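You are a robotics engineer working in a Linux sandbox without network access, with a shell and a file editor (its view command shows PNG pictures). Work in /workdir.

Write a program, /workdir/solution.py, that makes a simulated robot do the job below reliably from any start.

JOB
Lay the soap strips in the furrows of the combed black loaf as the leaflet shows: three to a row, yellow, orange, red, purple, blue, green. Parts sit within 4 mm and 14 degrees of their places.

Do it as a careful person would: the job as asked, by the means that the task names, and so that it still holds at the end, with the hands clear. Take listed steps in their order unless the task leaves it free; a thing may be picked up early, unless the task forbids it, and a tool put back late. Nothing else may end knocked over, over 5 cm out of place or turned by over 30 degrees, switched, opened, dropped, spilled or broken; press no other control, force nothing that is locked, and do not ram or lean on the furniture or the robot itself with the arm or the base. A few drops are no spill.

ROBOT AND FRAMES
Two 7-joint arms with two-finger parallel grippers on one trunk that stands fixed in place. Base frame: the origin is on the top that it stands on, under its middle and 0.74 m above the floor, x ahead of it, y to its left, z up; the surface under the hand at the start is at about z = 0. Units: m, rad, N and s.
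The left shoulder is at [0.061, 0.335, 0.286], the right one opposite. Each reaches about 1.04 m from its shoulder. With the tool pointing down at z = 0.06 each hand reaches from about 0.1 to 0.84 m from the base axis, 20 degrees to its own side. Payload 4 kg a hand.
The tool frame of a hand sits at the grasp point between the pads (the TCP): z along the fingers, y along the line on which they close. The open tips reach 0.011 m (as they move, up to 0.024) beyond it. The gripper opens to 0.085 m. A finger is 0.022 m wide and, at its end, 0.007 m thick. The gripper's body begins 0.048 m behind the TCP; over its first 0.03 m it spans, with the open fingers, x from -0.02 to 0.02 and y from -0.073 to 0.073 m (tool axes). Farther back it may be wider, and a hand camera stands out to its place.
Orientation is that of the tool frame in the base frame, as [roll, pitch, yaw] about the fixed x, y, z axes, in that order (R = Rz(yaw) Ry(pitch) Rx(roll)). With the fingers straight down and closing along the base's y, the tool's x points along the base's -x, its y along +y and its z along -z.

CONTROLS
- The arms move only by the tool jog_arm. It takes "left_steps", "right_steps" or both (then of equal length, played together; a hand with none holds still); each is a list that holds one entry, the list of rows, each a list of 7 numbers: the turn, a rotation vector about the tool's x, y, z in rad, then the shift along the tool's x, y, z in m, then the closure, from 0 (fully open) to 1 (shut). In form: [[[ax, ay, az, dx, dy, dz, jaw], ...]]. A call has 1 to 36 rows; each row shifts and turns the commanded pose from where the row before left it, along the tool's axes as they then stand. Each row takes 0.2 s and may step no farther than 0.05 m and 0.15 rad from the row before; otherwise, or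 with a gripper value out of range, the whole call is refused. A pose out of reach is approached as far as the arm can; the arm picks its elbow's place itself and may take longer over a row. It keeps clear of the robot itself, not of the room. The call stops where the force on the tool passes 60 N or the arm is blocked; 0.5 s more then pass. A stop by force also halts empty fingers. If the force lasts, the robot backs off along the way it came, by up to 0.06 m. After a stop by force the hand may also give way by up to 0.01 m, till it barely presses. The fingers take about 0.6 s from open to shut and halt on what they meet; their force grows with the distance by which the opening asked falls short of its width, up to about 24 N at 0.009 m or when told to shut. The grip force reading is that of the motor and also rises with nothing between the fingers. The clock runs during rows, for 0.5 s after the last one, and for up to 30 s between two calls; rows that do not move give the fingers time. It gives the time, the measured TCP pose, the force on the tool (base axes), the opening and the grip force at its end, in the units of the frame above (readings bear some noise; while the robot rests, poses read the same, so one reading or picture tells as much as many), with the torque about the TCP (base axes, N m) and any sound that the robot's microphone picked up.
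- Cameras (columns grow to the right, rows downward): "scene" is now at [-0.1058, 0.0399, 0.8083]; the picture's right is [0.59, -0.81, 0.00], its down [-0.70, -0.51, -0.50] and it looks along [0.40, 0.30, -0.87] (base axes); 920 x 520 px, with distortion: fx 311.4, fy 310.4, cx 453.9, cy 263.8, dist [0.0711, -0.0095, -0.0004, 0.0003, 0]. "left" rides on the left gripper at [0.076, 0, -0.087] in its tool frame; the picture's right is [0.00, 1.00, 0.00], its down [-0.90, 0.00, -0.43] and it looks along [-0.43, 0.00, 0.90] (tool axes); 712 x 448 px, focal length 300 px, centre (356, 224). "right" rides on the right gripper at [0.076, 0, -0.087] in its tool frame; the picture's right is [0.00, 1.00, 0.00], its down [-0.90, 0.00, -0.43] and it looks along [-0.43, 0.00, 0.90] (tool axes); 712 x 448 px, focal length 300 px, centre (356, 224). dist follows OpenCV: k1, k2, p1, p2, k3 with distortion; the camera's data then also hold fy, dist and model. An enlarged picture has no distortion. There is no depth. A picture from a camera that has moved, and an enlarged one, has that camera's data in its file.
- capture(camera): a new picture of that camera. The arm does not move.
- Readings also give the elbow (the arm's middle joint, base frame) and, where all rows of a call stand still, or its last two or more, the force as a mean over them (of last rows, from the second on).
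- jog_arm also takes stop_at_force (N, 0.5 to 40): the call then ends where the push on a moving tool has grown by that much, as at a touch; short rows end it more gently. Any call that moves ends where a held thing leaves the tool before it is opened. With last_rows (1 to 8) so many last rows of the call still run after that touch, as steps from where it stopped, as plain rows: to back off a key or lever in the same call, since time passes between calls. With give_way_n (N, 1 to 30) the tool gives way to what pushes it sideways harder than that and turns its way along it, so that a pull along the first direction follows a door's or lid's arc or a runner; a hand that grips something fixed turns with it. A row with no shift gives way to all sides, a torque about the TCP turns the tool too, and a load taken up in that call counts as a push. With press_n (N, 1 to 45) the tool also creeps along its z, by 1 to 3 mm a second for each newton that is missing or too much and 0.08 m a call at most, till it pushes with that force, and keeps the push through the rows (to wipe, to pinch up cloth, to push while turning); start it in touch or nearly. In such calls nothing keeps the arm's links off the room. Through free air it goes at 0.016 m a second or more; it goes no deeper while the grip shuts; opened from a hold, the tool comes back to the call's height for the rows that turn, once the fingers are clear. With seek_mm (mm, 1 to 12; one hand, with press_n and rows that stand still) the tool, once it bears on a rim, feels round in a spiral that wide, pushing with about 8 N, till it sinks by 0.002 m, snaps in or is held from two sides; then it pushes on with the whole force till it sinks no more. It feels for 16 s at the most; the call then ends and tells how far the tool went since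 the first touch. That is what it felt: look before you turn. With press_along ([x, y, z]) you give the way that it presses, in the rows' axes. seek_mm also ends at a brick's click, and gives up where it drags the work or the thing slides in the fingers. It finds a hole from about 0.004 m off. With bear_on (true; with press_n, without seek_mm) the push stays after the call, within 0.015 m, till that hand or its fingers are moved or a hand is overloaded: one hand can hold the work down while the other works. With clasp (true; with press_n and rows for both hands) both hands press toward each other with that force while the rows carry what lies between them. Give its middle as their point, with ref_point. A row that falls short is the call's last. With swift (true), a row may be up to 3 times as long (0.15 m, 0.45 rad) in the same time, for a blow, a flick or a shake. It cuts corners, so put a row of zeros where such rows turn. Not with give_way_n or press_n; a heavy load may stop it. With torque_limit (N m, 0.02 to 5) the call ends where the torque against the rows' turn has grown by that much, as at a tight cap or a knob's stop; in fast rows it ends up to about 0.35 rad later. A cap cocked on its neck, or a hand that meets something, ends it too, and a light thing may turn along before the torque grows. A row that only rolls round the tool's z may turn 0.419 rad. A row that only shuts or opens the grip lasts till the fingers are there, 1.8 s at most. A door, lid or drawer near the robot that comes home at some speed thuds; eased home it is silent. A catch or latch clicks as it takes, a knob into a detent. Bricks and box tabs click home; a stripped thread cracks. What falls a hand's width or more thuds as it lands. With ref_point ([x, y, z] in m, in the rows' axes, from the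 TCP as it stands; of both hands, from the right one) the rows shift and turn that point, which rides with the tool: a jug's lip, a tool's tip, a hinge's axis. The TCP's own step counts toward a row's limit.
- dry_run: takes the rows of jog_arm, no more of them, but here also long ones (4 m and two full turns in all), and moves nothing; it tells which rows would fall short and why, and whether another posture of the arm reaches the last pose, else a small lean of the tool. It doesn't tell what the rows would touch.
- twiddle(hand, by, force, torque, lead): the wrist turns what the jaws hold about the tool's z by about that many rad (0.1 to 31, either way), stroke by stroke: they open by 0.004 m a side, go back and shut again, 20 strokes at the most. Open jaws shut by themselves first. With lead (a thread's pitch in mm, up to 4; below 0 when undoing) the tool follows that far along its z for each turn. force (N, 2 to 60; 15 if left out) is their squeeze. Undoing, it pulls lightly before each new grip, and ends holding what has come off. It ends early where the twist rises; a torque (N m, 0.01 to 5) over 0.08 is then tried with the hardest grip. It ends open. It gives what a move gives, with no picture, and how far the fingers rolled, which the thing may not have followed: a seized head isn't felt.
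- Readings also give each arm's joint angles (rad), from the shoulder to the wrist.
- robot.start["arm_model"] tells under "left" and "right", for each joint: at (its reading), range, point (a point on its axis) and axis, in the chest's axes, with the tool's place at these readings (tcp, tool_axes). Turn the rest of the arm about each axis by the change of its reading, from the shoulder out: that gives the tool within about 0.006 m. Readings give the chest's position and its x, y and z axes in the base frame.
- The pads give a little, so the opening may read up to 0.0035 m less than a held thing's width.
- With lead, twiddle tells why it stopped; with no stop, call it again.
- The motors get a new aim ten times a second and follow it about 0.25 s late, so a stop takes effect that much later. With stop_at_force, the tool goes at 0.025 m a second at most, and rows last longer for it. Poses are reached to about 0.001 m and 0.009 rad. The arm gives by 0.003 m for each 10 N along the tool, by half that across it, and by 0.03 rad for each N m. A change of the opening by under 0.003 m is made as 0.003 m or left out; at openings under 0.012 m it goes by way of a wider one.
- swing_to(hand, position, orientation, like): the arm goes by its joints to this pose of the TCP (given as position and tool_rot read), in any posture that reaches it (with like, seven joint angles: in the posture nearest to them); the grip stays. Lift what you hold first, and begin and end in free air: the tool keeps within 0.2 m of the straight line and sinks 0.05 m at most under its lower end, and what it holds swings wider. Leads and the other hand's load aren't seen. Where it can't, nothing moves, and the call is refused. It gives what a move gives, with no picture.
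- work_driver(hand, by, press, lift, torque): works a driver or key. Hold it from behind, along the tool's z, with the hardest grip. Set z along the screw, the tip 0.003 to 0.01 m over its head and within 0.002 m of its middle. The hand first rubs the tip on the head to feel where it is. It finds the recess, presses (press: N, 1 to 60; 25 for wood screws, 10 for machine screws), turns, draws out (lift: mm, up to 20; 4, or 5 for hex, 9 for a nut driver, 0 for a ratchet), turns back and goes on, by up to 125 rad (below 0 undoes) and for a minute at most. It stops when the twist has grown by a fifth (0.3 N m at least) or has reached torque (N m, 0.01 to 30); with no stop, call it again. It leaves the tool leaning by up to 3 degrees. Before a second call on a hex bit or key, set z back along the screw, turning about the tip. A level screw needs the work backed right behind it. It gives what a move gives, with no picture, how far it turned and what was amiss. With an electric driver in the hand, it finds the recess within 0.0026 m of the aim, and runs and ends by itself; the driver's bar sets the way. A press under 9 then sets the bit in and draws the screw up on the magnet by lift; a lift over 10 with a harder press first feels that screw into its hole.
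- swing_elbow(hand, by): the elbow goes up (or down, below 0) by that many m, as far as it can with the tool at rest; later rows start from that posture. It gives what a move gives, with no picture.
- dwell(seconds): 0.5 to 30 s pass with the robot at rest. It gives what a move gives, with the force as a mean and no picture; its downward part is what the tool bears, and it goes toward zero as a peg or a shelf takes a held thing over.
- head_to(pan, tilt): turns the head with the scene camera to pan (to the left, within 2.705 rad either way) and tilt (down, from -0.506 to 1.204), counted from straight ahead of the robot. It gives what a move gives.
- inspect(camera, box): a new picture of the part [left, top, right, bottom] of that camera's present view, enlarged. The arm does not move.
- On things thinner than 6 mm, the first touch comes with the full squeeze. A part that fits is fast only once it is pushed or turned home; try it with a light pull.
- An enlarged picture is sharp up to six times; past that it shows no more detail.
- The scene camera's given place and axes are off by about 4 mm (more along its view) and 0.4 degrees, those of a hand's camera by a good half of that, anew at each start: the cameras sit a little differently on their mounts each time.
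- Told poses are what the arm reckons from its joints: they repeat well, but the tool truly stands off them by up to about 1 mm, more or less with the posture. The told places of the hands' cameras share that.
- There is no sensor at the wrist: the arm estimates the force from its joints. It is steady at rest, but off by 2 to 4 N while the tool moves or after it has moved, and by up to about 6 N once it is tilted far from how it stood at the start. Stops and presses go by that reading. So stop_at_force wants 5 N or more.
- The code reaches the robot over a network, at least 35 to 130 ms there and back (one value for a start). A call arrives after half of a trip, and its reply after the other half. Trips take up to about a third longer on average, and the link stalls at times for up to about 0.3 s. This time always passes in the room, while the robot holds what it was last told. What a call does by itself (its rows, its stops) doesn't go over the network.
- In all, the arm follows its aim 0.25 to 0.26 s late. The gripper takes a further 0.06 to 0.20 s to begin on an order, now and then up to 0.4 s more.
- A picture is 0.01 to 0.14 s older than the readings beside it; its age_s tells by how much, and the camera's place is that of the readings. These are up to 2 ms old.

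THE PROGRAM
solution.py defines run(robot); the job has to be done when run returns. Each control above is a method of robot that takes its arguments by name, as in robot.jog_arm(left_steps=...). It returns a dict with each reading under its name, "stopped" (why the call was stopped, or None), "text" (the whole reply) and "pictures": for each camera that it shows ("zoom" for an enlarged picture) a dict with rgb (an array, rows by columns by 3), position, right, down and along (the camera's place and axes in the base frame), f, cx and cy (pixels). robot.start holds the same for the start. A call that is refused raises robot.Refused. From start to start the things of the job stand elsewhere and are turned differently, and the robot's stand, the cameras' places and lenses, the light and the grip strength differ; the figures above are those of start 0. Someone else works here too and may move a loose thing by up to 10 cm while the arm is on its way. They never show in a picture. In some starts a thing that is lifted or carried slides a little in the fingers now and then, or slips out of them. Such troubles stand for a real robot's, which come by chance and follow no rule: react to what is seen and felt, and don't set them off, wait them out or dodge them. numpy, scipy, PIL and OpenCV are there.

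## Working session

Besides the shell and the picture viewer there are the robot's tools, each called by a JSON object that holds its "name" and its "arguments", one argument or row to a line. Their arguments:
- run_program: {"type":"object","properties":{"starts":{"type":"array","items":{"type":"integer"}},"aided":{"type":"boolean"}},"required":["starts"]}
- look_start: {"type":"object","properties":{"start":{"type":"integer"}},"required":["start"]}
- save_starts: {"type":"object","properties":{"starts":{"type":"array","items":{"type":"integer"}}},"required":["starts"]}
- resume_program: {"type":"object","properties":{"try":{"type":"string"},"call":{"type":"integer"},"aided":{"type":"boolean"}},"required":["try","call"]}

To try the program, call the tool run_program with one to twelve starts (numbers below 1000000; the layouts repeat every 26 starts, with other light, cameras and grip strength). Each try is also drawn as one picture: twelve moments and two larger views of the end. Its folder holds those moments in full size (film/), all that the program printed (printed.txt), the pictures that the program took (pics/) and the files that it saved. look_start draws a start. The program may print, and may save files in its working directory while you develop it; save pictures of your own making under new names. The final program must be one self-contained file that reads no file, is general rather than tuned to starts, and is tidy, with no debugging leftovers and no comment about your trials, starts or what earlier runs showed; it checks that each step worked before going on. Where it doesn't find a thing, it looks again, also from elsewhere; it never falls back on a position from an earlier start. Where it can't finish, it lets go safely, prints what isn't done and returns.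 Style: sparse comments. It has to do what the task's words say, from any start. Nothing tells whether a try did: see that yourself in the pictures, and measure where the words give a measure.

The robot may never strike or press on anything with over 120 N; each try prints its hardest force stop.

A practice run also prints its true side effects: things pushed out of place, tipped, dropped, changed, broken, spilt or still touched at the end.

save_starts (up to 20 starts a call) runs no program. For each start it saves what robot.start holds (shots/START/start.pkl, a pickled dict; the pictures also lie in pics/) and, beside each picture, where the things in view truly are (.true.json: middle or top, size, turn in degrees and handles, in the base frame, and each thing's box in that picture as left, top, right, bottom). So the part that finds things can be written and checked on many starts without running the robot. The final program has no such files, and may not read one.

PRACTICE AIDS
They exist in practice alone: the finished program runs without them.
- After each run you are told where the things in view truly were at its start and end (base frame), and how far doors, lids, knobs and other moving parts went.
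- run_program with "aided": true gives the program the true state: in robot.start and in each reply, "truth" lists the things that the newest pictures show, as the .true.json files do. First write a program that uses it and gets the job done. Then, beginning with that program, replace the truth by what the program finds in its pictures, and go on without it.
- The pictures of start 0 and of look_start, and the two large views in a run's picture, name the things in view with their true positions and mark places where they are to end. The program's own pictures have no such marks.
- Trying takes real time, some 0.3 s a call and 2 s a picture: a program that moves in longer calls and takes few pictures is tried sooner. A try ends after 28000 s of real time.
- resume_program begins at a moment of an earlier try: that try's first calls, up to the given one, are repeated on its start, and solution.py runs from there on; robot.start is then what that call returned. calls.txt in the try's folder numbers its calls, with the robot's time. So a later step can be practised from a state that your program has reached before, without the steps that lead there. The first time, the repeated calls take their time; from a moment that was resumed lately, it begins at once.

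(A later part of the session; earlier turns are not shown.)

```bash
cd /workdir && sed -n 1,560p src/d_job.py
```

```text
# ---------------------------------------------------------------- the job

AROUND = deg(np.arange(0, 360, 30))
ALONG = (0, -0.02, 0.02, -0.036, 0.036)   # where to touch a strip, from its middle


def tool_at(tips):
    """Tool poses, fingers down, from frames at the fingertips."""
    return tips @ DOWN @ frame(z=-TIP)


def overhead(pose):
    """Where a hand hovers to look at a strip on the loaf."""
    return tool_at(frame(*pose[:2, 3], pose[2, 3] + 0.1, heading(pose))) @ frame(-0.028)


def dipped(held):
    """The tool's pose over a seat for letting go of a strip.

    The tips just clear the strips beside it. A strip that is held near one end has its other end dipped
    into the furrow, which keeps it from rolling as it drops.
    """
    x, _, z = apply(inv(held), [(0, 0, TIP)])[0]
    clear = HEIGHT + 0.0011
    dip = np.arcsin((clear - z - 0.001) / (LENGTH / 2 + abs(x) - 0.009)) if abs(x) > 0.018 else 0.0
    pose = frame(pitch=-np.sign(x) * dip) @ inv(held)
    return raised(pose, clear - apply(pose, rectangle((0.009, 0), TIP))[:, 2].min())


def reaching(depth, z, along):
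    """Poses of a slanted strip with its low end in or under the gap behind the mould; the deeper, the flatter."""
    slant = deg(59 - (depth - 0.11) * (410 + 3500 * z))
    z = np.maximum(z, np.maximum(0.003, HEIGHT - 0.018 * np.tan(slant)))   # low enough to catch a strip's shoulder
    return frame(depth, along, z, 0, slant) @ frame(-LENGTH / 2)


def grip_table(offsets, pitches, rolls, best=0.0):
    """Grips in a strip's frame, the strip as it then sits in the tool, and what each costs."""
    offset, pitch, roll, flip = grid(offsets, deg(pitches), deg(rolls), (0, np.pi))
    z = np.maximum(GRIP_Z, 0.003 + 0.009 * np.sin(abs(pitch)) + (OPEN / 2 + 0.0076) * np.sin(abs(roll)))
    grips, level = (tool_at(frame(offset, 0, z, pitch=pitch, roll=r) @ frame(yaw=flip)) for r in (roll, 0))
    return grips, inv(level), 50 * abs(offset * np.cos(flip) - best) + 3 * abs(pitch) + 6 * abs(roll)


def press_table(yaw, height):
    """The shut fingertips on a strip's top, in its frame: poses, no way of their own, costs."""
    at, aside, yaw, lean = grid(ALONG, (0, -0.004, 0.004), AROUND + yaw, deg((0, -2.5, 2.5, 7, -7, 15, -15)))
    poses = tool_at(frame(at, aside, height - 0.003, yaw, lean))
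    return poses, 0 * at, 3 * abs(lean) + 30 * abs(at) + 300 * abs(aside)


def push_table():
    """The shut fingertips behind a strip's end, across it or in line: poses, their way along it, costs."""
    end, yaw, flip, lean = grid((-1, 1), deg((0, 90, 180, 270)), (0, np.pi), deg((0, 12, 22, 32, 42)))
    in_line, over = abs(np.cos(yaw)) > 0.5, end * np.cos(yaw) < -0.5
    x, y = end * (0.06 + 0.0015 * in_line + 0.011 * lean * over), np.interp(lean, deg((12, 32)), (0.007, 0))
    poses = tool_at(frame(x, y * np.sin(yaw), 0.003 + 0.009 * np.sin(lean), yaw, lean) @ frame(yaw=flip))
    keep = ~in_line | (lean < deg(25))
    return poses[keep], -end[keep], (1 + 3 * lean + 0.5 * in_line)[keep]


UPRIGHT_GRIPS = grip_table((0, -0.012, 0.012, -0.022, 0.022, -0.03, 0.03), (0,), (0, -5, 5, -10, 10), best=0.03)
LEANING_GRIPS = grip_table((0, -0.016, 0.016, -0.032, 0.032), (-12, 12, -24, 24, -36, 36, -48, 48), (0, -8, 8))
PLAIN_GRIPS = grip_table((0,), (0,), (0,))
END_GRIPS = grip_table((0, -0.03, 0.03), (0, -24, 24, -42, 42), (0,))
RAKE_GRIPS = [np.concatenate(pair) for pair in zip(*(grip_table((-0.033 * s,), (-51 * s,), (0,)) for s in (1, -1)))]

SLOTS = list(itertools.product(range(6), range(3)))


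def colour_of(slot):
    return list(COLOURS)[slot[0]]


class Strip:
    def __init__(self, colour, tumbled, pose):
        self.colour, self.tumbled, self.pose = colour, tumbled, pose
        self.scale, self.whole = np.inf, False   # how coarsely it was seen, and whether in full
        self.stamp, self.checked, self.failures = -1, False, 0


class Job:
    def __init__(self, robot):
        self.robot = robot
        self.arms = [Arm(robot, 'left'), Arm(robot, 'right')]
        self.mould = self.bench = None
        self.strips, self.placers = [], []
        self.laid, self.askew = set(), set()   # seats that hold a strip; those of them where it could not be set right
        self.unsure = False    # whether something may lie astray on the loaf
        self.tumbled = set()   # colours whose latest strip to leave a hand may lie the wrong way up
        self.cells = self.seen = self.weights = None
        self.outlooks, self.pictures = {}, 0
        self.falls, self.strokes = [], []
        self.rests = []        # where strips were put down on the way to the present seat
        self.steps = self.setbacks = self.regrips = self.mends = 0

    @property
    def wary(self):
        """Whether a hold that cannot be measured well is still worth a new grip."""
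        return self.regrips < 3

    # -- the room

    def fixtures(self, **detail):
        solids = MAST + [arm.column for arm in self.arms]
        if self.mould is None:
            return solids + [Solid(frame(), 0.1, 1, -1.2, 1.2, 0, 0.12), Solid(frame(), -1, 1, -0.68, -2, 0, 2)]
        solids += mould_solids(self.mould, **detail) + bench_solids(self.bench)
        if self.laid:
            solids.append(Solid(self.mould, -0.043, 0.043, -0.146, 0.146, 0, FLOOR_Z + HEIGHT))
        return solids

    def solids(self, without=None):
        return self.fixtures() + [strip_solid(s.pose) for s in self.strips if s is not without]

    def seat(self, slot, mould=None):
        return (self.mould if mould is None else mould) @ frame(FURROWS[slot[0]], SEATS[slot[1]], FLOOR_Z, np.pi / 2)

    # -- getting about

    def other(self, arm):
        return self.arms[arm is self.arms[0]]

    def travel(self, arm, goal, q, then=()):
        """Take a hand to the goal, if it can get there and on through the legs in then."""
        if not self.other(arm).parked:
            self.park(self.other(arm))
        return self.go(arm, goal, q, then)

    def routes(self, arm, goal, q):
        """Ways to the goal. A strip is carried round the near side of the mould rather than over it."""
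        solids = self.solids() + self.other(arm).body(0.03)
        if arm.held is not None:
            u, v, _ = apply(inv(self.mould), [arm.pose[:3, 3], goal[:3, 3]]).T
            wide = np.where(abs(v) < 0.16, v, np.copysign(np.maximum(abs(v), 0.235), v))
            corners = np.c_[(-0.115, -0.115), wide, (0, 0)][(u > -0.09) & (v.min() < 0.2 and v.max() > -0.2)]
            yield from arm.route(goal, q, solids, apply(self.mould, corners))
        yield from arm.route(goal, q, solids)

    def go(self, arm, goal, q, then=()):
        for legs in itertools.islice(self.routes(arm, goal, q), 6):
            if arm.can(legs + list(then)):
                arm.follow(legs)
                return True
        return False

    def park(self, arm):
        x, out, z, yaw = grid((0.16, 0.26), (0.46, 0.34, 0.22), (0.33, 0.4), AROUND)
        poses = frame(x, arm.base[1] + out * np.sign(arm.base[1]), z, yaw) @ DOWN
        q, ok = arm.solve(poses)
        ok &= arm.room(poses, self.fixtures(), SPAN, q=q) > 0.025
        order = np.argsort(arm.effort(q) + 0.3 * abs(q[:, 6]) - 8 * out + 99 * ~ok)
        if not any(self.go(arm, poses[i], q[i]) for i in order[:4]):
            with suppress(Trouble):
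                arm.move(raised(arm.pose, max(0, 0.26 - arm.pose[2, 3])))
            self.swing(arm, poses[order[0]], q[order[0]])
        arm.parked = True

    def swing(self, arm, pose, q):
        try:
            arm.read(self.robot.swing_to(
                hand=arm.side, position=pose[:3, 3].tolist(), like=q.tolist(),
                orientation=Rotation.from_matrix(pose[:3, :3]).as_euler('xyz').tolist()))
        except self.robot.Refused as refusal:
            raise Trouble(f'{arm.side} arm cannot swing: {refusal}')

    def switch_cost(self, arm):
        return 0.0 if self.other(arm).parked else 2.0

    def reluctance(self, arm):
        return not arm.calibrated, self.switch_cost(arm)

    # -- the mould

    def find_mould(self):
        picture = self.robot.start['pictures']['scene']
        for pan in (0.0, 0.6, -0.6, 0.3, None):
            score, pose = spot_mould(View(picture), (0.42, 0.0), (0.22, 0.75), deg(np.arange(-30, 31, 2)))
            if score > 1.3:
                self.mould = self.bench = pose
                break
            if pan is None:
                raise Trouble('the loaf was not found')
            for arm in self.arms:
                if not arm.parked:
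                    self.park(arm)
            self.robot.head_to(pan=pan, tilt=1.05)
            picture = self.robot.capture(camera='scene')['pictures']['scene']
        corners, self.placers = np.stack([self.seat(slot) for slot in itertools.product((0, 5), (0, 2))]), []
        for arm in sorted(self.arms, key=lambda arm: np.linalg.norm(arm.base - pose[:2, 3])):
            ok = [arm.solve(tool_at(raised(corners @ turn, z)))[1] for turn in (np.eye(4), FLIP) for z in (0.01, 0.1)]
            if np.all(np.reshape(ok, (2, 2, 4)).all(1).any(0)):
                self.placers.append(arm)
        if not self.placers:
            raise Trouble('the loaf is out of reach')
        views = self.calibrate(self.placers[0])
        self.bench = self.mould
        x, y = np.hstack([grid(np.arange(BENCH_EDGE, 0.31, 0.03), np.arange(-0.57, 0.58, 0.03)),
                          grid((-0.066, 0.066), np.arange(-0.15, 0.16, 0.03)), grid((-0.03, 0, 0.03), (-0.169, 0.169))])
        cells = apply(self.bench, np.c_[x, y, np.full(len(x), 0.012)])
        free = clearance(cells[:, None], 0, self.fixtures()) > 0.008
        self.cells, self.seen = cells[free], np.zeros(free.sum(), bool)
        self.weights = np.where((np.hypot(x, y) < 0.42) & (x < 0.17) & (abs(y) < 0.37), 1, 0.1)[free]
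        for view in views:
            self.take_stock(self.placers[0], view)

    def calibrate(self, arm):
        """Measure the mould and this hand's camera against each other, from several sides."""
        x, y, z, yaw = np.array([(0.0, 0.05, 0.26, -90), (-0.02, -0.08, 0.18, 90), (0.0, -0.05, 0.26, 90),
                                 (0.02, 0.08, 0.18, -90), (-0.04, 0.0, 0.24, 180), (0.04, 0.0, 0.3, 20)]).T
        poses = self.mould @ frame(x, y, z, deg(yaw)) @ DOWN
        q, ok = arm.solve(poses)
        order = [i for i in np.argsort(q[:, 6] * -np.sign(arm.q[6] or 1)) if ok[i]]
        views = [arm.view() for i in order if self.travel(arm, poses[i], q[i])]
        if len(views) < 3:
            raise Trouble(f'the {arm.side} hand cannot look round the loaf')
        arm.cast = np.median([view.cast() for view in views], 0)
        widest = max(views, key=lambda view: view.shows(apply(self.mould, RIM_POINTS)).sum())
        _, rough = spot_mould(widest, self.mould[:2, 3], (0.025, 0.025), heading(self.mould) + deg(np.arange(-3, 4)))
        mould, mount, _, agree = fit_rim(views, rough, np.zeros(6), (0.007, 0.004, 0.002))
        if agree.min() < 0.4:
            raise Trouble('the rim of the mould could not be measured')
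        self.mould, arm.mount, arm.calibrated, arm.asides = mould, mount, True, []
        for view in views:
            view.balance(arm.cast)
        return views

    def check_mould(self, arm, view):
        """The mould's pose as this picture has it; it is looked for anew if it has gone."""
        mould, _, expected, agree = fit_rim([view], self.mould, windows=(0.004 if arm.calibrated else 0.007, 0.002))
        if ((expected >= 25) & (agree < 0.3)).any():
            self.refind_mould(arm)
            raise Trouble('the mould was not where it had been')
        return mould

    def refind_mould(self, arm):
        arm.move(raised(arm.pose, max(0, 0.24 - arm.pose[2, 3])))
        for arm in [arm] if arm.held is not None else self.placers:
            for z, yaw in ((0.33, 180), (0.33, 90), (0.33, -90), (0.33, 20)):
                pose = self.mould @ frame(z=z, yaw=deg(yaw)) @ frame(0.04) @ DOWN
                (q,), (ok,) = arm.solve(pose[None])
                if not (ok and self.travel(arm, pose, q)):
                    continue
                view = arm.view()
                yaws = heading(self.mould) + deg(np.arange(-40, 41, 2))
                _, rough = spot_mould(view, self.mould[:2, 3], (0.12, 0.12), yaws)
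                mould, _, expected, agree = fit_rim([view], rough)
                if (expected > (50, 20)).all() and agree.min() > 0.45:
                    self.mould, self.outlooks = mould, {}
                    return

    # -- the strips on the bench

    def observe(self, arm):
        view = arm.view()
        self.check_mould(arm, view)
        self.take_stock(arm, view)
        return view

    def take_stock(self, arm, view):
        """Bring the list of strips up to date with a picture."""
        self.pictures += 1
        screens = self.fixtures(wires=0) + self.other(arm).body()
        if arm.held is not None:
            screens.append(strip_solid(arm.pose @ arm.held))
        hidden = view.hidden(screens, HEIGHT / 2)
        reach = min(0.55, 2.2 * view.eye[2])   # farther off, strips are too small or hide one another
        within = np.linalg.norm(self.cells - view.eye, axis=1) < reach
        self.seen |= within & view.shows(self.cells, screens, 20, 0.007)
        for fit in sorted(find_strips(view, hidden, self.tumbled), key=lambda fit: -fit.shown):
            if (inv(self.bench) @ fit.pose)[0, 3] > BENCH_EDGE:
                self.note(fit)
        for strip in list(self.strips):
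            spine = apply(strip.pose, SPINE)
            distance = np.linalg.norm(spine[5] - view.eye)
            if strip.stamp != self.pictures and view.shows(spine).all() and distance < 0.5:
                place = view.silhouette(apply(strip.pose, SHAPE), 3)
                if not hidden[place].any() and (distance < reach or not view.mask(strip.colour)[place].any()):
                    self.forget(strip)

    def note(self, fit):
        near = [s for s in self.strips if s.colour == fit.colour and apart(s.pose, fit.pose)[0] < 0.025]
        if any(s.stamp == self.pictures and abs(apply(inv(s.pose) @ fit.pose, SPINE)[:, 1]).max() < 0.01 for s in near):
            return
        strip = min((s for s in near if s.stamp != self.pictures),
                    key=lambda s: np.dot(apart(s.pose, fit.pose), (1, 0.05)), default=None)
        if strip is None:
            strip = Strip(fit.colour, fit.colour in self.tumbled, fit.pose)
            self.strips.append(strip)
        strip.stamp = self.pictures
        changed = fit.whole and (np.array(apart(strip.pose, fit.pose)) > (0.008, 0.1)).any()
        close = fit.scale < FINE and (fit.whole or strip.failures > 1 and fit.shown > 0.5)
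        if changed or close or (fit.whole, -fit.scale) >= (strip.whole, -strip.scale):
            strip.pose = facing(fit.pose, strip.pose)
            strip.scale, strip.whole, strip.checked = fit.scale, fit.whole, close

    def heaped(self, strip):
        """Whether a strip lies over or under another; if so, any of them may tumble."""
        heap = [s for s in self.strips if strip_solid(s.pose).distance(apply(strip.pose, SPINE)).min() < 0.005]
        for member in heap if len(heap) > 1 else ():
            member.tumbled = True
            self.tumbled.add(member.colour)
        return len(heap) > 1

    def forget(self, strip):
        self.strips.remove(strip)
        self.doubt(strip.pose, 0.16)

    def doubt(self, pose, radius):
        self.seen &= np.linalg.norm(self.cells[:, :2] - pose[:2, 3], axis=1) > radius
        self.outlooks = {}

    def outlook(self, arm, points, spacing, heights):
        """Tool poses round some points, and which of the points the camera would see from each."""
        low, high = points[:, :2].min(0) - 0.1, points[:, :2].max(0) + 0.1
        x, y, z, yaw, pitch = grid(np.arange(low[0], high[0], spacing), np.arange(low[1], high[1], spacing),
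                                   heights, deg(np.arange(0, 360, 45)) + heading(self.bench), deg((0, 25, -20)))
        poses = frame(x, y, z, yaw, pitch) @ DOWN @ frame(*-CAMERA[:3, 3])
        local = apply(inv(poses @ CAMERA), points)
        a, b, c = local.transpose(2, 0, 1)
        span = np.linalg.norm(local, axis=-1)
        shown = (abs(a) < c) & (b > -0.64 * c) & (b < 0.06 * c) & (span < np.minimum(0.53, 1.6 * z[:, None]))
        keep = np.flatnonzero(shown.any(1) & (np.hypot(x - arm.base[0], y - arm.base[1]) < 0.85))
        q, ok = arm.solve(poses[keep])
        keep, q = keep[ok], q[ok]
        i, j = np.nonzero(shown[keep])
        eyes = np.c_[x, y, z][keep][i]
        for s in self.fixtures():
            clear = ~s.blocks(eyes, points[j] - eyes, 0.008)
            i, j, eyes = i[clear], j[clear], eyes[clear]
        shown = np.zeros((len(keep), len(points)), bool)
        shown[i, j] = True
        return SimpleNamespace(arm=arm, poses=poses[keep], q=q, shown=shown, span=span[keep].mean(1))

    def look_from_best(self, outlooks, merits):
        """The picture from the best viewpoint that can be reached; those tried are struck off."""
        merit, which, index = (np.concatenate(part) for part in zip(
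            *[(m, np.full(len(m), k), np.arange(len(m))) for k, m in enumerate(merits)]))
        refusals = 0
        for n in np.argsort(-merit)[:150]:
            o, i = outlooks[which[n]], index[n]
            if merit[n] <= 0 or refusals > 10:
                break
            o.shown[i] = False
            if o.arm.room(o.poses[i, None], self.solids(), OPEN, o.arm.held, o.q[i, None])[0] > 0.025:
                o.arm.opening = OPEN if o.arm.held is None else 0.0
                if self.travel(o.arm, o.poses[i], o.q[i]):
                    return self.observe(o.arm)
                refusals += 1
        return None

    def look_at(self, strip, arm):
        points = apply(strip.pose, SHAPE[[0, 8, 16, 24, 4, 12, 20, 28]])
        outlooks = [self.outlook(a, points, 0.045, (0.2, 0.27)) for a in (arm, self.other(arm))]
        jitter = np.random.default_rng(self.pictures)
        self.look_from_best(outlooks, [
            o.shown.mean(1) ** 8 / (o.arm.effort(o.q) + 15 * o.span + self.switch_cost(o.arm) + 4 * (o.arm is not arm)
                                    + min(strip.failures, 3) * jitter.random(len(o.q))) for o in outlooks])
        strip.failures += not strip.checked

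    def missing(self, colour):
        return 3 - sum(colour_of(slot) == colour for slot in self.laid) - sum(s.colour == colour for s in self.strips)

    def over_bench(self, poses):
        """Whether a strip that slipped from a hand at these poses would fall on the open bench."""
        room = clearance(poses[:, None, :3, 3] * (1, 1, 0), 0, self.fixtures(), 0.1)
        outside = np.linalg.norm(poses[:, None, :2, 3] - self.cells[self.weights == 1, :2], axis=-1).min(1)
        return (room > 0.05) & (outside < 0.025) & (poses[:, 2, 3] < 0.25)

    def look_further(self):
        """Look at a part of the bench that has not been seen; whether there was one."""
        arms = [arm for arm in self.arms if arm.held is not None] or self.arms
        for arm in arms:
            if arm not in self.outlooks:
                self.outlooks[arm] = self.outlook(arm, self.cells, 0.1, (0.28, 0.38))
        outlooks = [self.outlooks[arm] for arm in arms]
        gains = [o.shown @ (self.weights * ~self.seen) * (o.arm.held is None or self.over_bench(o.poses))
                 for o in outlooks]
        return self.look_from_best(outlooks, [(gain > 0.25) * gain / (2 + o.arm.effort(o.q) + self.switch_cost(o.arm))
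                                              for o, gain in zip(outlooks, gains)]) is not None

    def survey(self, enough):
        for _ in range(16):
            if enough() or not self.look_further():
                break
        return enough()

    # -- choosing what to do

    def grips(self, pose, arms, table, solids, margin=MARGIN):
        """Grips of a table that fit a strip at this pose, cheapest first."""
        options = []
        for arm in arms:
            poses = pose @ table[0]
            q, ok = arm.solve(poses)
            which = np.flatnonzero(ok)
            room = arm.room(poses[which], solids, OPEN, q=q[which]) if len(which) else []
            for i, gap in zip(which, room):
                if gap >= margin:
                    strain = max(0, abs(q[i, 6]) - 2.5) + max(0, 0.4 - q[i, 5])
                    cost = 200 * max(0, 0.014 - gap) + 3 * strain + 0.5 * arm.effort(q[i]) + self.switch_cost(arm)
                    options.append(SimpleNamespace(arm=arm, grip=table[0][i], held=table[1][i], q=q[i],
                                                   cost=table[2][i] + cost))
        return sorted(options, key=lambda option: option.cost)

    def way_out(self, option, pose, solids):
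        """Find the straight way by which the hand comes to a grip and leaves with the strip."""
        arm, at = option.arm, pose @ option.grip
        needed = min(0.003, clearance(apply(pose, SPINE)[None], WIDTH / 2, solids)[0] - 0.0005)
        back = -at[:3, 2]
        for away in (back, np.array([0, 0, 1.0]), (back + [0, 0, 1]) / 2):
            hover = shifted(at, 0.09 * away)
            (q,), (ok,) = arm.solve(hover[None])
            way = line(at, hover)[::3]
            if (ok and abs(q - option.q).max() < 1 and arm.room(way, solids, OPEN).min() >= MARGIN
                    and clearance(apply(way @ inv(option.grip), SPINE), WIDTH / 2, solids).min() >= needed):
                option.away, option.hover, option.q_hover = 0.09 * away, hover, q
                return True
        return False

    def options(self, strip, lay=True, tables=(UPRIGHT_GRIPS, LEANING_GRIPS), arms=None):
        """Workable grips on a strip, cheapest first; those marked direct can lay it at once."""
        solids = self.solids(without=strip)
        for table in tables:
            options = self.grips(strip.pose, arms or self.arms, table, solids)
            for option in options:
                option.level = lay and option.grip[2, 2] < -0.9999
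                option.direct = option.level and option.arm in self.placers
                option.cost += 6 * (not option.direct) + 2 * strip.failures
            jitter = np.random.default_rng(strip.failures).random(len(options)) * 2 * min(strip.failures, 4)
            for i in np.argsort([option.cost for option in options] + jitter)[:60]:
                if self.way_out(options[i], strip.pose, solids):
                    yield options[i]

    def can_grip(self, pose, arms, table, solids, margin):
        return any(self.way_out(option, pose, solids) for option in self.grips(pose, arms, table, solids, margin)[:6])

    # -- handling a strip

    def screened(self, strip, tool):
        eye = (tool @ CAMERA)[:3, 3]
        return any(s.blocks(eye, apply(strip.pose, SHAPE) - eye, 0.005).any() for s in self.fixtures())

    def lower(self, arm, goal, away, guarded):
        """Go down a straight way, feeling for contact over the last part."""
        if guarded < away[2]:
            arm.move(shifted(goal, away * guarded / away[2]))
        arm.move(goal, 0.01, stop_at_force=10)

    def close_on(self, arm, strip, held):
        opening = arm.opening
        arm.grip(0.0)
        if not 0.0105 < arm.width < 0.018:
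            arm.grip(max(opening, arm.width + 0.004))
            raise Trouble(f'the fingers found no {strip.colour} strip between them')
        arm.held, arm.load = facing(held, np.eye(4)), strip

    def release(self, arm, opening, then):
        arm.held = None
        self.tumbled = self.tumbled - {arm.load.colour} | ({arm.load.colour} if arm.load.tumbled else set())
        arm.grip(opening)
        arm.move(then)

    def pick(self, strip, lay=True, **which):
        """Take up a strip. Returns the grip used, or None if things have to be planned anew."""
        for option in itertools.islice(self.options(strip, lay, **which), 14):
            arm, screened = option.arm, self.screened(strip, option.hover)
            if screened and not strip.checked:
                return self.look_at(strip, arm)
            arm.opening = OPEN
            if self.travel(arm, option.hover, option.q_hover, [line(option.hover, strip.pose @ option.grip)]):
                break
        else:
            strip.failures += not lay
            return self.drag(strip) if lay else None
        planned, view = strip.pose, self.observe(arm)
        if strip not in self.strips or (np.array(apart(planned, strip.pose)) > (0.006, 0.09)).any():
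            return None
        if not strip.checked:
            return self.look_at(strip, arm)
        option.posture, heaped = None, self.heaped(strip)
        if strip.tumbled and option.level and not (screened or heaped):
            option.posture = posture(arm.close_up(view, apply(strip.pose, SHAPE)), strip.colour, strip.pose)
        goal, solids = strip.pose @ option.grip, self.solids(without=strip)
        gap = arm.room(line(goal, shifted(goal, option.away))[::3], solids, OPEN).min()
        strip.failures += 1
        if gap < MARGIN - 0.001:
            return None
        for other in self.strips:
            other.checked = False
        if gap < 0.012:
            arm.move(shifted(goal, option.away))
        self.lower(arm, goal, option.away, 0.02 if gap > 0.012 else 0.07)
        arm.settle(goal, 0.0008)
        self.close_on(arm, strip, option.held)
        self.strips.remove(strip)
        option.width = arm.width
        if arm.width > 0.0138:
            strip.tumbled = True
        elif option.posture and option.posture.upright:
            strip.tumbled = False
        option.direct = option.direct and not strip.tumbled and self.measure_hold(arm)
        arm.move(shifted(arm.pose, option.away))
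        return option

    def measure_hold(self, arm):
        """Measure how the strip sits in the fingers, still on the bench; whether it can be laid so."""
        view, lying = arm.view(), arm.pose @ arm.held
        lying[2, 3] = 0
        mask = view.mask(arm.load.colour) & view.silhouette(apply(lying, SHAPE * (1.2, 1.4, 1)))
        front, rear = strip_ends(view, arm.load.colour, lying)
        if mask.sum() < 300 or not abs(front - rear) < 0.003:
            return not self.wary
        fit = fit_strip([Outline(view, mask, np.zeros_like(mask), lying)], lying)
        arm.asides.append((inv(lying) @ fit.pose)[1, 3])
        arm.held = inv(arm.pose) @ lying @ frame((front + rear) / 2, np.median(arm.asides))
        return True

    def check_hold(self, arm, view, width):
        """Follow a slide of the strip along the fingers; whether it is still held well enough to lay."""
        along = slide(view, arm.load.colour, arm.pose @ arm.held)
        if abs(along) > 0.0012:
            arm.held = arm.held @ frame(along)
        return abs(arm.width - width) < 0.0006 and not (self.wary and np.isnan(along))

    def turn_over(self, option):
        """Give the held strip a quarter turn toward upright, and put it down."""
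        arm = option.arm
        taker = self.hand_over(arm, np.sign(option.posture.top @ (arm.pose @ arm.held)[:3, 1]))
        taker.load.tumbled = not (option.posture.on_side and 0.014 < option.width < 0.0151)
        self.set_down(taker)

    def hand_over(self, arm, side):
        """Pass the held strip to the other hand, which comes at it from this side (+1 or -1 along its y)."""
        taker, solids = self.other(arm), self.solids()
        turned = arm.held @ frame(z=WIDTH / 2, roll=-side * np.pi / 2) @ frame(z=-HEIGHT / 2)
        spots = self.cells[self.weights == 1][::3]
        spots = spots[clearance(spots[:, None], 0, mould_solids(self.mould), 0.1) > 0.08]
        spot, z, yaw, lean = grid(np.arange(len(spots)), (0.1, 0.17, 0.24), AROUND, deg((30, 45, 60)))
        gives = frame(*spots[spot, :2].T, z, yaw, roll=side * lean) @ inv(arm.held)
        q, ok = arm.solve(gives)
        gives, q, z = gives[ok], q[ok], z[ok]
        gripped = inv(arm.held)[0, 3]
        grip = tool_at(frame(gripped - np.copysign(0.03, gripped), 0, 0.005, np.array([0, np.pi])))
        takes = ((gives @ turned)[:, None] @ grip).reshape(-1, 4, 4)
        back = frame(z=-0.09)
        q_take, ok = taker.solve(takes @ back)
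        q, z = np.repeat(q, 2, 0), np.repeat(z, 2)
        strain = sum(np.maximum(0, np.abs(joints[:, 3:] - (1.4, 0, 1.1, 0)) - (0.8, 1.5, 0.6, 2.4)).sum(1)
                     for joints in (q, q_take))
        between = np.linalg.norm(arm.links(q)[:, None] - taker.links(q_take)[:, :, None], axis=-1).min((1, 2))
        ok &= between > 0.22
        order = np.flatnonzero(ok)[np.argsort((8 * strain + 8 * z - 10 * between + 0.3 * arm.effort(q))[ok])]
        tries = 0
        for i in order[:300]:
            give, take = gives[i // 2], takes[i]
            ways = [(a, np.stack([T, T @ back]), *a.solve(np.stack([T, T @ back]), seed))
                    for a, T, seed in ((arm, give, q[i]), (taker, take, q_take[i]))]
            if not all(solved.all() and a.room(poses, solids, OPEN, q=joints).min() > 0.025
```

```bash
cd /workdir && sed -n 560,1068p src/d_job.py
```

```text
            if not all(solved.all() and a.room(poses, solids, OPEN, q=joints).min() > 0.025
                       for a, poses, joints, solved in ways):
                continue
            tries += 1
            taker.opening = OPEN
            if tries > 6:
                break
            if (self.travel(arm, give, q[i], [line(give, give @ back)])
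                    and self.go(taker, take @ back, q_take[i], [line(take @ back, take)])):
                take = arm.pose @ turned @ grip[i % 2]
                taker.move(take, 0.015)
                taker.settle(take)
                self.close_on(taker, arm.load, inv(taker.pose) @ arm.pose @ turned)
                self.release(arm, OPEN, arm.pose @ back)
                return taker
        raise Trouble('the hands cannot meet')

    def lay(self, option, slot):
        """Carry the held strip in from the bare side to its seat. Returns False if it has to be gripped anew."""
        arm = option.arm

        def way_in(mould, turn, out):
            goal = self.seat(slot, mould) @ turn @ dipped(arm.held)
            above = raised(goal, 0.017)
            return shifted(above, -(FURROWS[slot[0]] + out) * mould[:3, 0] + (0, 0, 0.004)), above, goal

        ways, outs = (np.eye(4), FLIP) * 4, np.repeat((0.1, 0.08, 0.06, 0.04), 2)
        gates = np.stack([way_in(self.mould, turn, out)[0] for turn, out in zip(ways, outs)])
        q, ok = arm.solve(gates)
        for i in np.argsort(arm.effort(q) + 2 * (abs(q[:, 6]) > 2.6) - 40 * outs):
            gate, above, goal = way_in(self.mould, ways[i], outs[i])
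            if ok[i] and self.travel(arm, gate, q[i], [line(gate, above), line(above, goal)]):
                break
        else:
            return False
        view = arm.view()
        mould = self.check_mould(arm, view)
        if self.wary and apart(self.seat(slot, mould), self.seat(slot))[0] > 0.0025:
            arm.calibrated = False
        if not (arm.calibrated and self.check_hold(arm, view, option.width)):
            return False
        _, above, goal = way_in(mould, ways[i], outs[i])
        self.unsure = True
        arm.follow([line(arm.pose, above), above[None], line(above, goal)], 0.025)
        view = arm.view()
        pushed = (self.seat(slot, self.check_mould(arm, view)) - self.seat(slot, mould))[:3, 3] @ mould[:3, 0]
        blocked = arm.pose[2, 3] > goal[2, 3] + 0.003 or abs(pushed) > 0.003
        if blocked or not self.check_hold(arm, view, option.width):
            arm.follow([line(arm.pose, above), line(above, gate)], 0.02)
            self.unsure, self.setbacks = blocked, self.setbacks + blocked
            return False
        arm.settle(way_in(mould, ways[i], outs[i])[2], 0.0005)
        self.release(arm, LOOSE, overhead(self.seat(slot, mould) @ ways[i] @ FLIP))
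        self.unsure = not self.seat_well(arm, slot, self.seat(slot, mould))
        if self.unsure:
            self.tumbled.add(colour_of(slot))
        return True

    def spots(self, arm, solids, fussy):
        """Free places for the held strip, with the way down to them; if fussy, only those good to lay it from."""
        cell, yaw = grid(np.flatnonzero(self.seen), AROUND)
        spots = frame(*self.cells[cell, :2].T, 0, yaw)
        free = clearance(apply(spots, SPINE), 0, solids, 0.04)
        unknown = np.linalg.norm(self.cells[:, None] - self.cells[~self.seen], axis=-1).min(1, initial=1)
        keep = (free > 0.022) & (unknown[cell] > 0.05) & ((self.weights[cell] > 0.5) | (not fussy))
        spots, free, grip = spots[keep], free[keep], inv(arm.held)
        q, ok = arm.solve(spots @ grip)
        spots, free, q = spots[ok], free[ok], q[ok]
        cost = 0.5 * arm.effort(q) + 3 * np.linalg.norm(spots[:, :2, 3] - self.mould[:2, 3], axis=1) - 60 * free
        for used in self.rests:
            cost += 2 * (np.linalg.norm(spots[:, :2, 3] - used[:2, 3], axis=1) < 0.07)
        if fussy:
            cost += 99 * ~np.any([placer.solve(spots @ plain, slack=-0.15)[1]
                                  for placer in self.placers for plain in PLAIN_GRIPS[0]], 0)
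        for i in np.argsort(cost)[:min(250, (cost < 50).sum())]:
            way = SimpleNamespace(arm=arm, grip=grip, q=q[i], goal=raised(spots[i] @ grip, 0.001))
            if (arm.room(spots[i, None] @ grip, solids, OPEN, q=q[i, None])[0] > 0.008
                    and (not fussy or self.can_grip(spots[i], self.placers, PLAIN_GRIPS, solids, 0.012))
                    and self.way_out(way, spots[i], solids)):
                yield way

    def set_down(self, arm, keep_clear=()):
        """Put the held strip on a free spot of the bench."""
        for fussy in (True, True, False, False):
            for way in itertools.islice(self.spots(arm, self.solids() + list(keep_clear), fussy), 6):
                if self.travel(arm, way.hover, way.q_hover, [line(way.hover, way.goal)]):
                    self.rests.append(way.goal)
                    self.lower(arm, way.goal, way.away, 0.02)
                    self.release(arm, OPEN, way.hover)
                    self.observe(arm)
                    return
            if not self.look_further() and not fussy:
                self.park(arm)
        raise Trouble('there is no free spot to put a strip down')

    def lanes(self, strip, hands, pushes, cost):
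        """Straight moves that a strip could make, each with the hand poses that could bring it about, best first."""
        fixtures, others = self.fixtures(), [s for s in self.strips if s is not strip]
        room = hand_room(hands, fixtures)
        margin = np.clip(room - 0.001, 0.0015, MARGIN)
        cost = cost + 600 * np.maximum(0, 0.004 - hand_room(hands, [strip_solid(s.pose) for s in others]))
        along = deg(np.add.outer((90, -90), (0, -2, 2, -4.5, 4.5, -8, 8)).ravel())
        angles = np.r_[heading(self.bench) + np.r_[along, AROUND], heading(strip.pose) + np.array([0, np.pi])]
        steps = np.arange(0, 0.33, 0.02)
        for way in frame(yaw=angles)[:, :3, 0]:
            poses = shifted(np.tile(strip.pose, (len(steps), 1, 1)), steps[:, None] * way)
            spines, local = apply(poses, SPINE), way @ strip.pose[:3, :3]
            free = clearance(spines, WIDTH / 2, fixtures)
            rubs = free < min(0.004, free[0] - 0.0005)
            gaps = {s: clearance(spines, 0, [strip_solid(s.pose)]) - WIDTH / 2 for s in others}
            # pressing fingers that lean toward a sideways move slide off the strip's top
            sliding = (hands[:, :3, 2] @ way < -0.05) & (abs(local[0]) < 0.98)
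            risk = np.where(pushes, 800 * (1 - pushes * local[0]), 99 * sliding)
            alive, least = np.flatnonzero((risk < 8) & (room > margin)), room.copy()
            for k in range(1, len(steps)):
                if rubs[k] and abs(local[0]) > 0.8 or not len(alive):   # moved sideways, it turns past what it meets
                    break
                least[alive] = np.minimum(least[alive], hand_room(shifted(hands[alive], steps[k] * way), fixtures))
                alive = alive[least[alive] > margin[alive]]
                if len(alive) and not rubs[k]:
                    costs = (cost + risk)[alive] + np.interp(least[alive], (0, MARGIN, 0.012), (9, 3, 0))
                    blockers = [s for s in others if gaps[s][:k + 1].min() < min(0.012, gaps[s][0] - 0.001)]
                    yield SimpleNamespace(move=steps[k] * way, poses=poses[:k + 1], blockers=blockers, margin=margin,
                                          order=alive[np.argsort(costs)],
                                          cost=8 * steps[k] + 4 * len(blockers) + 6 * rubs[:k].any() + costs.min())

    def tried(self, strip):
        """Where the hand was in the strokes already made on a strip at this place."""
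        return [hand for pose, hand in self.strokes if apart(pose, strip.pose)[0] < 0.015]

    def drags(self, strip):
        """Strokes that bring a strip to where it can be gripped, the best first; then those that only make it freer."""
        fixtures, others = self.fixtures(), [s for s in self.strips if s is not strip]
        presses = press_table(heading(self.bench) - heading(strip.pose), WIDTH if strip.tumbled else HEIGHT)
        hands, pushes, cost = map(np.concatenate, zip(presses, push_table()))
        hands = strip.pose @ hands
        tried = self.tried(strip)
        if self.heaped(strip) or strip.tumbled or tried:
            cost = cost + 5 * (pushes == 0)
        for hand in tried:
            cost = cost + 4 * (np.linalg.norm((hands - hand)[:, :3, 3], axis=1) < 0.015)
        lanes = sorted(self.lanes(strip, hands, pushes, cost), key=lambda lane: lane.cost) if len(tried) < 6 else []

        def freedom(move):
            return (hand_room(shifted(hands[::2], move), fixtures) > MARGIN).sum()

        def useful():
            for lane in lanes:
                solids = fixtures + [strip_solid(s.pose) for s in others if s not in lane.blockers]
                if self.can_grip(lane.poses[-1], self.arms, END_GRIPS, solids, 0.009):
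                    yield lane
            now = freedom(0)
            gains = [(freedom(lane.move) - now, lane) for lane in lanes[:60]]
            yield from (lane for gain, lane in sorted(gains, key=lambda pair: pair[1].cost - pair[0]) if gain > 1)

        for lane, arm in ((lane, arm) for lane in useful() for arm in sorted(self.arms, key=self.reluctance)):
            stops = [shifted(hands[lane.order] @ frame(z=-back), t * lane.move)
                     for t, back in ((0, 0.13), (0, 0), (1, 0), (1, 0.13))]
            q, ok = arm.solve(stops[0])
            for stop in stops[1:]:
                ok &= arm.solve(stop, q)[1]
            for k in np.flatnonzero(ok)[:2]:
                i, legs = lane.order[k], [line(a[k], b[k]) for a, b in zip(stops, stops[1:])]
                if hand_room(np.concatenate(legs[::2])[::3], fixtures).min() > lane.margin[i]:
                    under = [s for s in others
                             if pushes[i] and hand_room(hands[i, None], [strip_solid(s.pose)])[0] < 0.002]
                    yield SimpleNamespace(arm=arm, q=q[k], legs=legs, move=lane.move, poses=lane.poses,
                                          blockers=lane.blockers + under, force=9 if pushes[i] else 35)

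    def drag(self, strip):
        """Move a strip out of a spot that is too tight for the fingers."""
        for plan in itertools.islice(self.drags(strip), 40):
            arm = plan.arm
            if plan.blockers:
                if not any(self.options(plan.blockers[0])):
                    continue
                option = self.pick(plan.blockers[0], lay=False)
                return option and self.set_down(option.arm, [strip_solid(pose) for pose in plan.poses])
            if not strip.checked:
                return self.look_at(strip, arm)
            arm.opening = 0.0
            if self.travel(arm, plan.legs[0][0], plan.q, plan.legs):
                break
        else:
            return self.rake(strip)
        planned = strip.pose
        self.observe(arm)
        if strip in self.strips and apart(planned, strip.pose)[0] < 0.003:
            strip.checked = strip.whole = False
            self.strokes.append((planned, plan.legs[0][-1]))
            self.tumbled |= {strip.colour} if strip.tumbled else set()
            self.stroke(arm, plan.legs[0][-1], plan.move, 0.13, plan.force)
            strip.pose = plan.poses[-1]
            self.observe(arm)

    def stroke(self, arm, touch, move, back, force=35):
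        """Set the shut fingertips against a strip, take it along slowly and draw them back."""
        away = -touch[:3, 2]
        self.lower(arm, shifted(touch, 0.007 * away), (back - 0.007) * away, 0.7 * back * away[2])
        arm.follow([line(arm.pose, touch), line(touch, shifted(touch, move))], 0.003, stop_at_force=force)
        arm.move(shifted(touch, move + back * away), 0.02)

    def rakes(self, strip, arm, held):
        """Ways to hook a strip under the ledge with a held one: in over it, down behind it, back and out again."""
        solids, lying = self.solids(without=strip), inv(self.bench) @ strip.pose
        across = abs(lying[1, 0])
        for u, v, _ in apply(lying, np.outer(ALONG, (1, 0, 0))) if lying[0, 3] > 0.1 and across > 0.6 else ():
            behind = u + 0.017 / across ** 2
            corners = (0.11, 0.12), (0.11, 0.05), (0.118, 0.021), (behind, 0.021), (behind, 0), (0.115, 0)
            legs = [self.bench @ reaching(*np.linspace(a, b, 40).T, v) @ inv(held)
                    for a, b in zip(corners, corners[1:] + corners[:1])]
            q, ok = arm.solve(np.stack([leg[0] for leg in legs]))
            if ok.all() and arm.room(np.concatenate(legs)[::3], solids, WIDTH, held).min() > 0.004:
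                yield legs, q[0]

    def rake(self, strip):
        """Draw a strip out from under the leaflet's ledge, with another strip for a longer finger."""
        held = next(held for held in RAKE_GRIPS[1] if held[0, 0] > 0 and held[0, 3] > 0)
        arms = [arm for arm in self.arms if len(self.tried(strip)) < 6 and any(self.rakes(strip, arm, held))]
        which = dict(tables=[RAKE_GRIPS], arms=arms)
        helpers = {s: next((o.cost for o in self.options(s, **which)), np.inf)
                   for s in self.strips if s is not strip and arms}
        if min(helpers.values(), default=np.inf) == np.inf:
            strip.failures += 1
            self.setbacks += strip.failures > 3
            self.look_at(strip, self.placers[0])
            raise Trouble(f'a {strip.colour} strip lies out of reach')
        if (strip.scale > FINE or not strip.whole) and strip.failures < 2:
            return self.look_at(strip, arms[0])
        option = self.pick(min(helpers, key=helpers.get), lay=False, **which)
        if not option:
            return
        arm = option.arm
        for legs, q in itertools.islice(self.rakes(strip, arm, arm.held), 4):
            if self.travel(arm, legs[0][0], q, legs):
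                self.strokes.append((strip.pose, legs[0][0]))
                self.tumbled.add(strip.colour)
                strip.tumbled = True
                arm.follow(legs, 0.005, stop_at_force=10)
                strip.pose = shifted(strip.pose, (0.107 - (inv(self.bench) @ strip.pose)[0, 3]) * self.bench[:3, 0])
                strip.checked = strip.whole = False
                break
        strip.failures += 1
        self.set_down(arm)
        self.look_at(strip, arm)

    # -- the strips on the loaf

    def hover_over(self, pose):
        """Bring a hand over a strip on the loaf, ready to look at it, press on it or grip it."""
        hovers = np.stack([overhead(pose), overhead(pose @ FLIP)])
        for arm in sorted(self.placers, key=self.reluctance):
            q, ok = arm.solve(hovers)
            for i in np.argsort(arm.effort(q)):
                arm.opening = NARROW
                if ok[i] and self.travel(arm, hovers[i], q[i], [line(hovers[i], hovers[i] @ frame(0.028, 0, 0.09))]):
                    return arm
        raise Trouble('a strip on the loaf is out of reach')

    def shove(self, arm, pose, move):
        arm.grip(0.0)
        tips = frame(*pose[:2, 3], pose[2, 3] + HEIGHT - 0.003, heading(arm.pose @ DOWN))
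        self.stroke(arm, tool_at(tips), move, 0.085)
        arm.opening = NARROW
        arm.move(arm.pose @ frame(-0.028))

    def seat_well(self, arm, slot, seat, fallen=False):
        """With a hand over it: see that a strip lies upright in its seat, and draw it along the furrow if need be."""
        seat, colour = facing(seat, arm.pose), colour_of(slot)
        self.laid.discard(slot)
        for nudges in range(3):
            view = arm.view()
            self.check_mould(arm, view)
            if not covers(view, colour, seat):
                return False
            ends = strip_ends(view, colour, seat)
            off = ends.mean() if abs(ends[0] - ends[1]) < 0.003 else min(ends[np.isfinite(ends)], key=abs, default=0)
            lying = seat @ frame(off)
            lies = posture(arm.close_up(view, apply(lying, SHAPE)), colour, lying)
            if lies.rolled or fallen and not lies.upright or abs(lies.aside) > 0.0028:
                return False
            if abs(off) < 0.0028 or nudges == 2:
                self.laid.add(slot)
                return True
            self.shove(arm, lying, -off * seat[:3, 0])

    def overlook(self):
        """Two pictures of the whole loaf, taken well apart."""
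        points = apply(self.mould, rectangle((0.06, 0.15), 0.114))
        outlooks = [self.outlook(arm, points, 0.05, (0.32, 0.38)) for arm in self.placers if arm.calibrated] or \
                   [self.outlook(self.placers[0], points, 0.05, (0.32, 0.38))]
        views = []
        for _ in range(2):
            spread = [np.all([abs(((o.poses @ CAMERA)[:, :3, 3] - v.eye) @ self.mould[:3, 0]) > 0.09 for v in views], 0)
                      for o in outlooks]
            views.append(self.look_from_best(outlooks, [
                o.shown.all(1) * far / (o.arm.effort(o.q) + 15 * o.span + 3 * self.switch_cost(o.arm))
                for o, far in zip(outlooks, spread)]))
            if views[-1] is None:
                raise Trouble('the loaf cannot be looked over')
        mould = fit_rim(views, self.mould)[0]
        if np.abs(rectangle(RIM_INNER, 0) - apply(inv(mould) @ self.mould, rectangle(RIM_INNER, 0))).max() > 0.002:
            self.mould = mould
        return views

    def astray(self, views, colour):
        own = [slot for slot in SLOTS if colour_of(slot) == colour]
        pose = find_astray(views, colour, self.mould, [self.seat(slot) for slot in own if slot in self.laid])
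        free = [self.seat(slot) for slot in own if slot not in self.laid]
        if pose is None:
            pose = next((seat for seat in free if all(covers(view, colour, seat) for view in views)), None)
        return pose

    def tidy_loaf(self):
        """Check the strips that were laid, and deal with any that lies astray on the loaf."""
        for attempt in itertools.count():
            views = self.overlook()
            self.laid = {slot for slot in self.laid if any(covers(v, colour_of(slot), self.seat(slot)) for v in views)}
            self.askew &= self.laid
            strays = ((colour, self.astray(views, colour)) for colour in COLOURS if self.missing(colour) > 0)
            colour, pose = next((stray for stray in strays if stray[1] is not None), (None, None))
            if colour is None or attempt > 4 or self.mends > 24:
                break
            self.mends += 1
            self.attempt(self.mend, views, colour, pose, attempt)
        if colour and (slot := self.own_seat(colour, pose)):
            self.laid.add(slot)
            self.askew.add(slot)
        self.unsure = False

    def furrow_of(self, pose, above):
        """The furrow in which a strip lies, at most so far above its floor."""
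        u, _, z = (inv(self.mould) @ pose)[:3, 3]
        level = z < FLOOR_Z + above and apart(pose, self.seat((0, 0)))[1] < 0.06
        return next((row for row, middle in enumerate(FURROWS) if level and abs(u - middle) < 0.005), None)

    def own_seat(self, colour, pose):
        """The nearest free seat of a strip that lies in the furrow of its colour."""
        row = self.furrow_of(pose, 0.006)
        free = [slot for slot in SLOTS if slot[0] == row and colour_of(slot) == colour and slot not in self.laid]
        return min(free, key=lambda slot: apart(self.seat(slot), pose)[0], default=None)

    def mend(self, views, colour, pose, attempt):
        """Seat a stray strip if it lies in its own furrow and can be made to lie well; else take it off."""
        arm = self.hover_over(pose)
        closer = self.astray(views + [arm.view()], colour)
        pose = pose if closer is None else closer
        u, v, _ = (inv(self.mould) @ pose)[:3, 3]
        if self.furrow_of(pose, 0.003) is not None:
            pose = self.mould @ frame(u, v, FLOOR_Z, np.pi / 2)
        slot = self.own_seat(colour, pose)
        if slot and abs(SEATS[slot[1]] - v) > 0.01 and attempt < 2:
            return self.shove(arm, pose, (SEATS[slot[1]] - v) * self.mould[:3, 1])
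        if slot and self.seat_well(arm, slot, self.seat(slot), fallen=True):
            return
        if not self.retrieve(arm, colour, pose, deg((14, 22, 7)[attempt % 3])):
            across = self.mould[:3, 0] * (-1) ** attempt   # a stroke over its top rights a strip that only leans
            self.shove(arm, raised(shifted(pose, -0.007 * across), 0.0015), 0.009 * across)

    def retrieve(self, arm, colour, pose, lean):
        """Take a strip off the loaf to the bench; whether the fingers had room for that."""
        pose = facing(pose, arm.pose @ DOWN)
        offsets = np.array((0, -0.015, 0.015, -0.03, 0.03))
        fingers = [apply(pose, [[(x - 0.01, y, 0.009), (x + 0.01, y, 0.009)] for x in offsets])
                   for y in (0.013, -0.013)]
        neighbours = [strip_solid(self.seat(slot)) for slot in self.laid]
        crowded = np.any([clearance(finger, 0, neighbours) < 0.003 for finger in fingers], 0)
        left, right = (1 * (clearance(finger, 0, rim_solids(self.mould)) < 0.003) for finger in fingers)
        i = np.argmin(3 * crowded + left + right + abs(offsets))
        lean *= left[i] - right[i]   # away from the rim
        middle = frame(*apply(pose, [(offsets[i], 0, HEIGHT / 2)])[0], heading(pose), roll=lean)
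        goal = tool_at(middle @ frame(z=GRIP_Z - HEIGHT / 2))
        hover, near = goal @ frame(z=-0.085), goal @ frame(z=-0.014)
        (q,), (ok,) = arm.solve(hover[None], arm.q)
        if crowded[i] or not (ok and self.travel(arm, hover, q, [line(hover, goal)])):
            return False
        arm.move(near, stop_at_force=10)
        arm.settle(near)
        with suppress(Trouble):
            arm.move(goal, 0.002, stop_at_force=7)
        with suppress(Trouble):
            self.close_on(arm, Strip(colour, True, pose), inv(arm.pose) @ middle @ frame(-offsets[i], 0, -HEIGHT / 2))
        arm.move(hover, 0.015)
        if arm.held is not None:
            self.set_down(arm)
        return True

    # -- the whole job

    def recover(self):
        """After trouble: draw the hands back, put down what they hold, and find what has fallen."""
        reply = self.robot.dwell(seconds=0.5)
        busy = [arm for arm in self.arms if not arm.parked or arm.held is not None]
        for arm in busy:
            arm.read(reply)
            if arm.held is not None and (arm.width < 0.006 or arm.pose[2, 3] < 0.06):
                self.tumbled.add(arm.load.colour)
                self.falls.append((arm.load.colour, arm.pose))
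                arm.held = None
        for arm in sorted(busy, key=lambda arm: arm.held is not None):
            if arm.held is None and 0.005 < arm.width < NARROW:
                arm.grip(NARROW + 0.003)
            if arm.pose[2, 3] < 0.17 or len(busy) > 1:
                with suppress(Trouble):
                    arm.move(shifted(arm.pose, -0.08 * arm.pose[:3, 2]), 0.015)
        if self.cells is None:
            return
        for arm in busy:
            if arm.held is not None:
                self.set_down(arm)
        if busy and not busy[0].parked:
            self.observe(busy[0])

    def find_fallen(self):
        for colour, where in self.falls:
            if self.missing(colour) > 0:
                self.doubt(where, 0.25)
            self.unsure |= clearance(where[None, None, :3, 3] * (1, 1, 0), 0, mould_solids(self.mould), 0.1)[0] < 0.06
        fallen, self.falls = [colour for colour, _ in self.falls], []
        for _ in range(3):
            if self.unsure:
                self.attempt(self.tidy_loaf)
        self.survey(lambda: all(self.missing(colour) <= 0 for colour in fallen))

    def attempt(self, step, *args):
        """Do a step; if it fails, get back to a safe state. Returns whether it ran through."""
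        try:
            step(*args)
            return True
        except Exception as trouble:
            print(trouble)
        for _ in range(4):
            try:
                self.recover()
                break
            except Exception as trouble:
                print(trouble)
        return False

    def search(self, colour):
        def enough():
            return any(s.colour == colour for s in self.strips)
        if not self.survey(enough):
            self.tidy_loaf()
        if not enough() and self.missing(colour) > 0:
            self.seen[:], self.outlooks = False, {}
        return self.survey(enough) if self.missing(colour) > 0 else enough()

    def advance(self, slot):
        """One step toward filling a slot."""
        self.find_fallen()
        for strip in [s for s in self.strips if s.failures > 6]:
            self.forget(strip)
        if slot in self.laid:
            return
        if not self.search(colour_of(slot)):
            self.setbacks += 1
            return
        strip = min((s for s in self.strips if s.colour == colour_of(slot)),
                    key=lambda s: next((o.cost for o in self.options(s)), 20 + 2 * s.failures))
        best = next(self.options(strip), None)
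        if best and best.direct and not best.arm.calibrated:
            self.calibrate(best.arm)
        option = self.pick(strip)
        if option and strip.tumbled and option.posture:
            self.turn_over(option)
        elif option and not (option.direct and option.arm.calibrated and self.lay(option, slot)):
            self.regrips += option.level and not strip.tumbled
            self.set_down(option.arm)

    def fill(self, slot):
        self.setbacks, self.regrips, self.rests = 0, 0, []
        for _ in range(30):
            if slot in self.laid or self.setbacks > 1 or self.steps > 250:
                break
            self.steps += 1
            self.attempt(self.advance, slot)

    def free_stuck(self):
        for _ in range(12):
            stuck = [s for s in self.strips if s.failures < 4 and not any(self.options(s))]
            if not stuck:
                break
            self.attempt(self.drag, min(stuck, key=lambda s: s.failures))

    def work(self):
        if not any(self.attempt(self.find_mould) for _ in range(3)):
            return
        self.attempt(self.survey, lambda: all(self.missing(colour) <= 0 for colour in COLOURS))
        for _ in range(2):
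            self.free_stuck()
            for slot in SLOTS:
                self.fill(slot)
            self.attempt(self.tidy_loaf)
            if len(self.laid) == len(SLOTS):
                break


def run(robot):
    job = Job(robot)
    job.work()
    for arm in job.arms:
        if arm.held is not None:
            job.attempt(job.set_down, arm)
        if not arm.parked:
            job.attempt(job.park, arm)
    for slot in sorted(set(SLOTS) - job.laid | job.askew):
        fault = 'lies askew in' if slot in job.askew else 'is not in'
        print(f'not done: {colour_of(slot)} strip {slot[1] + 1} {fault} its furrow')
```

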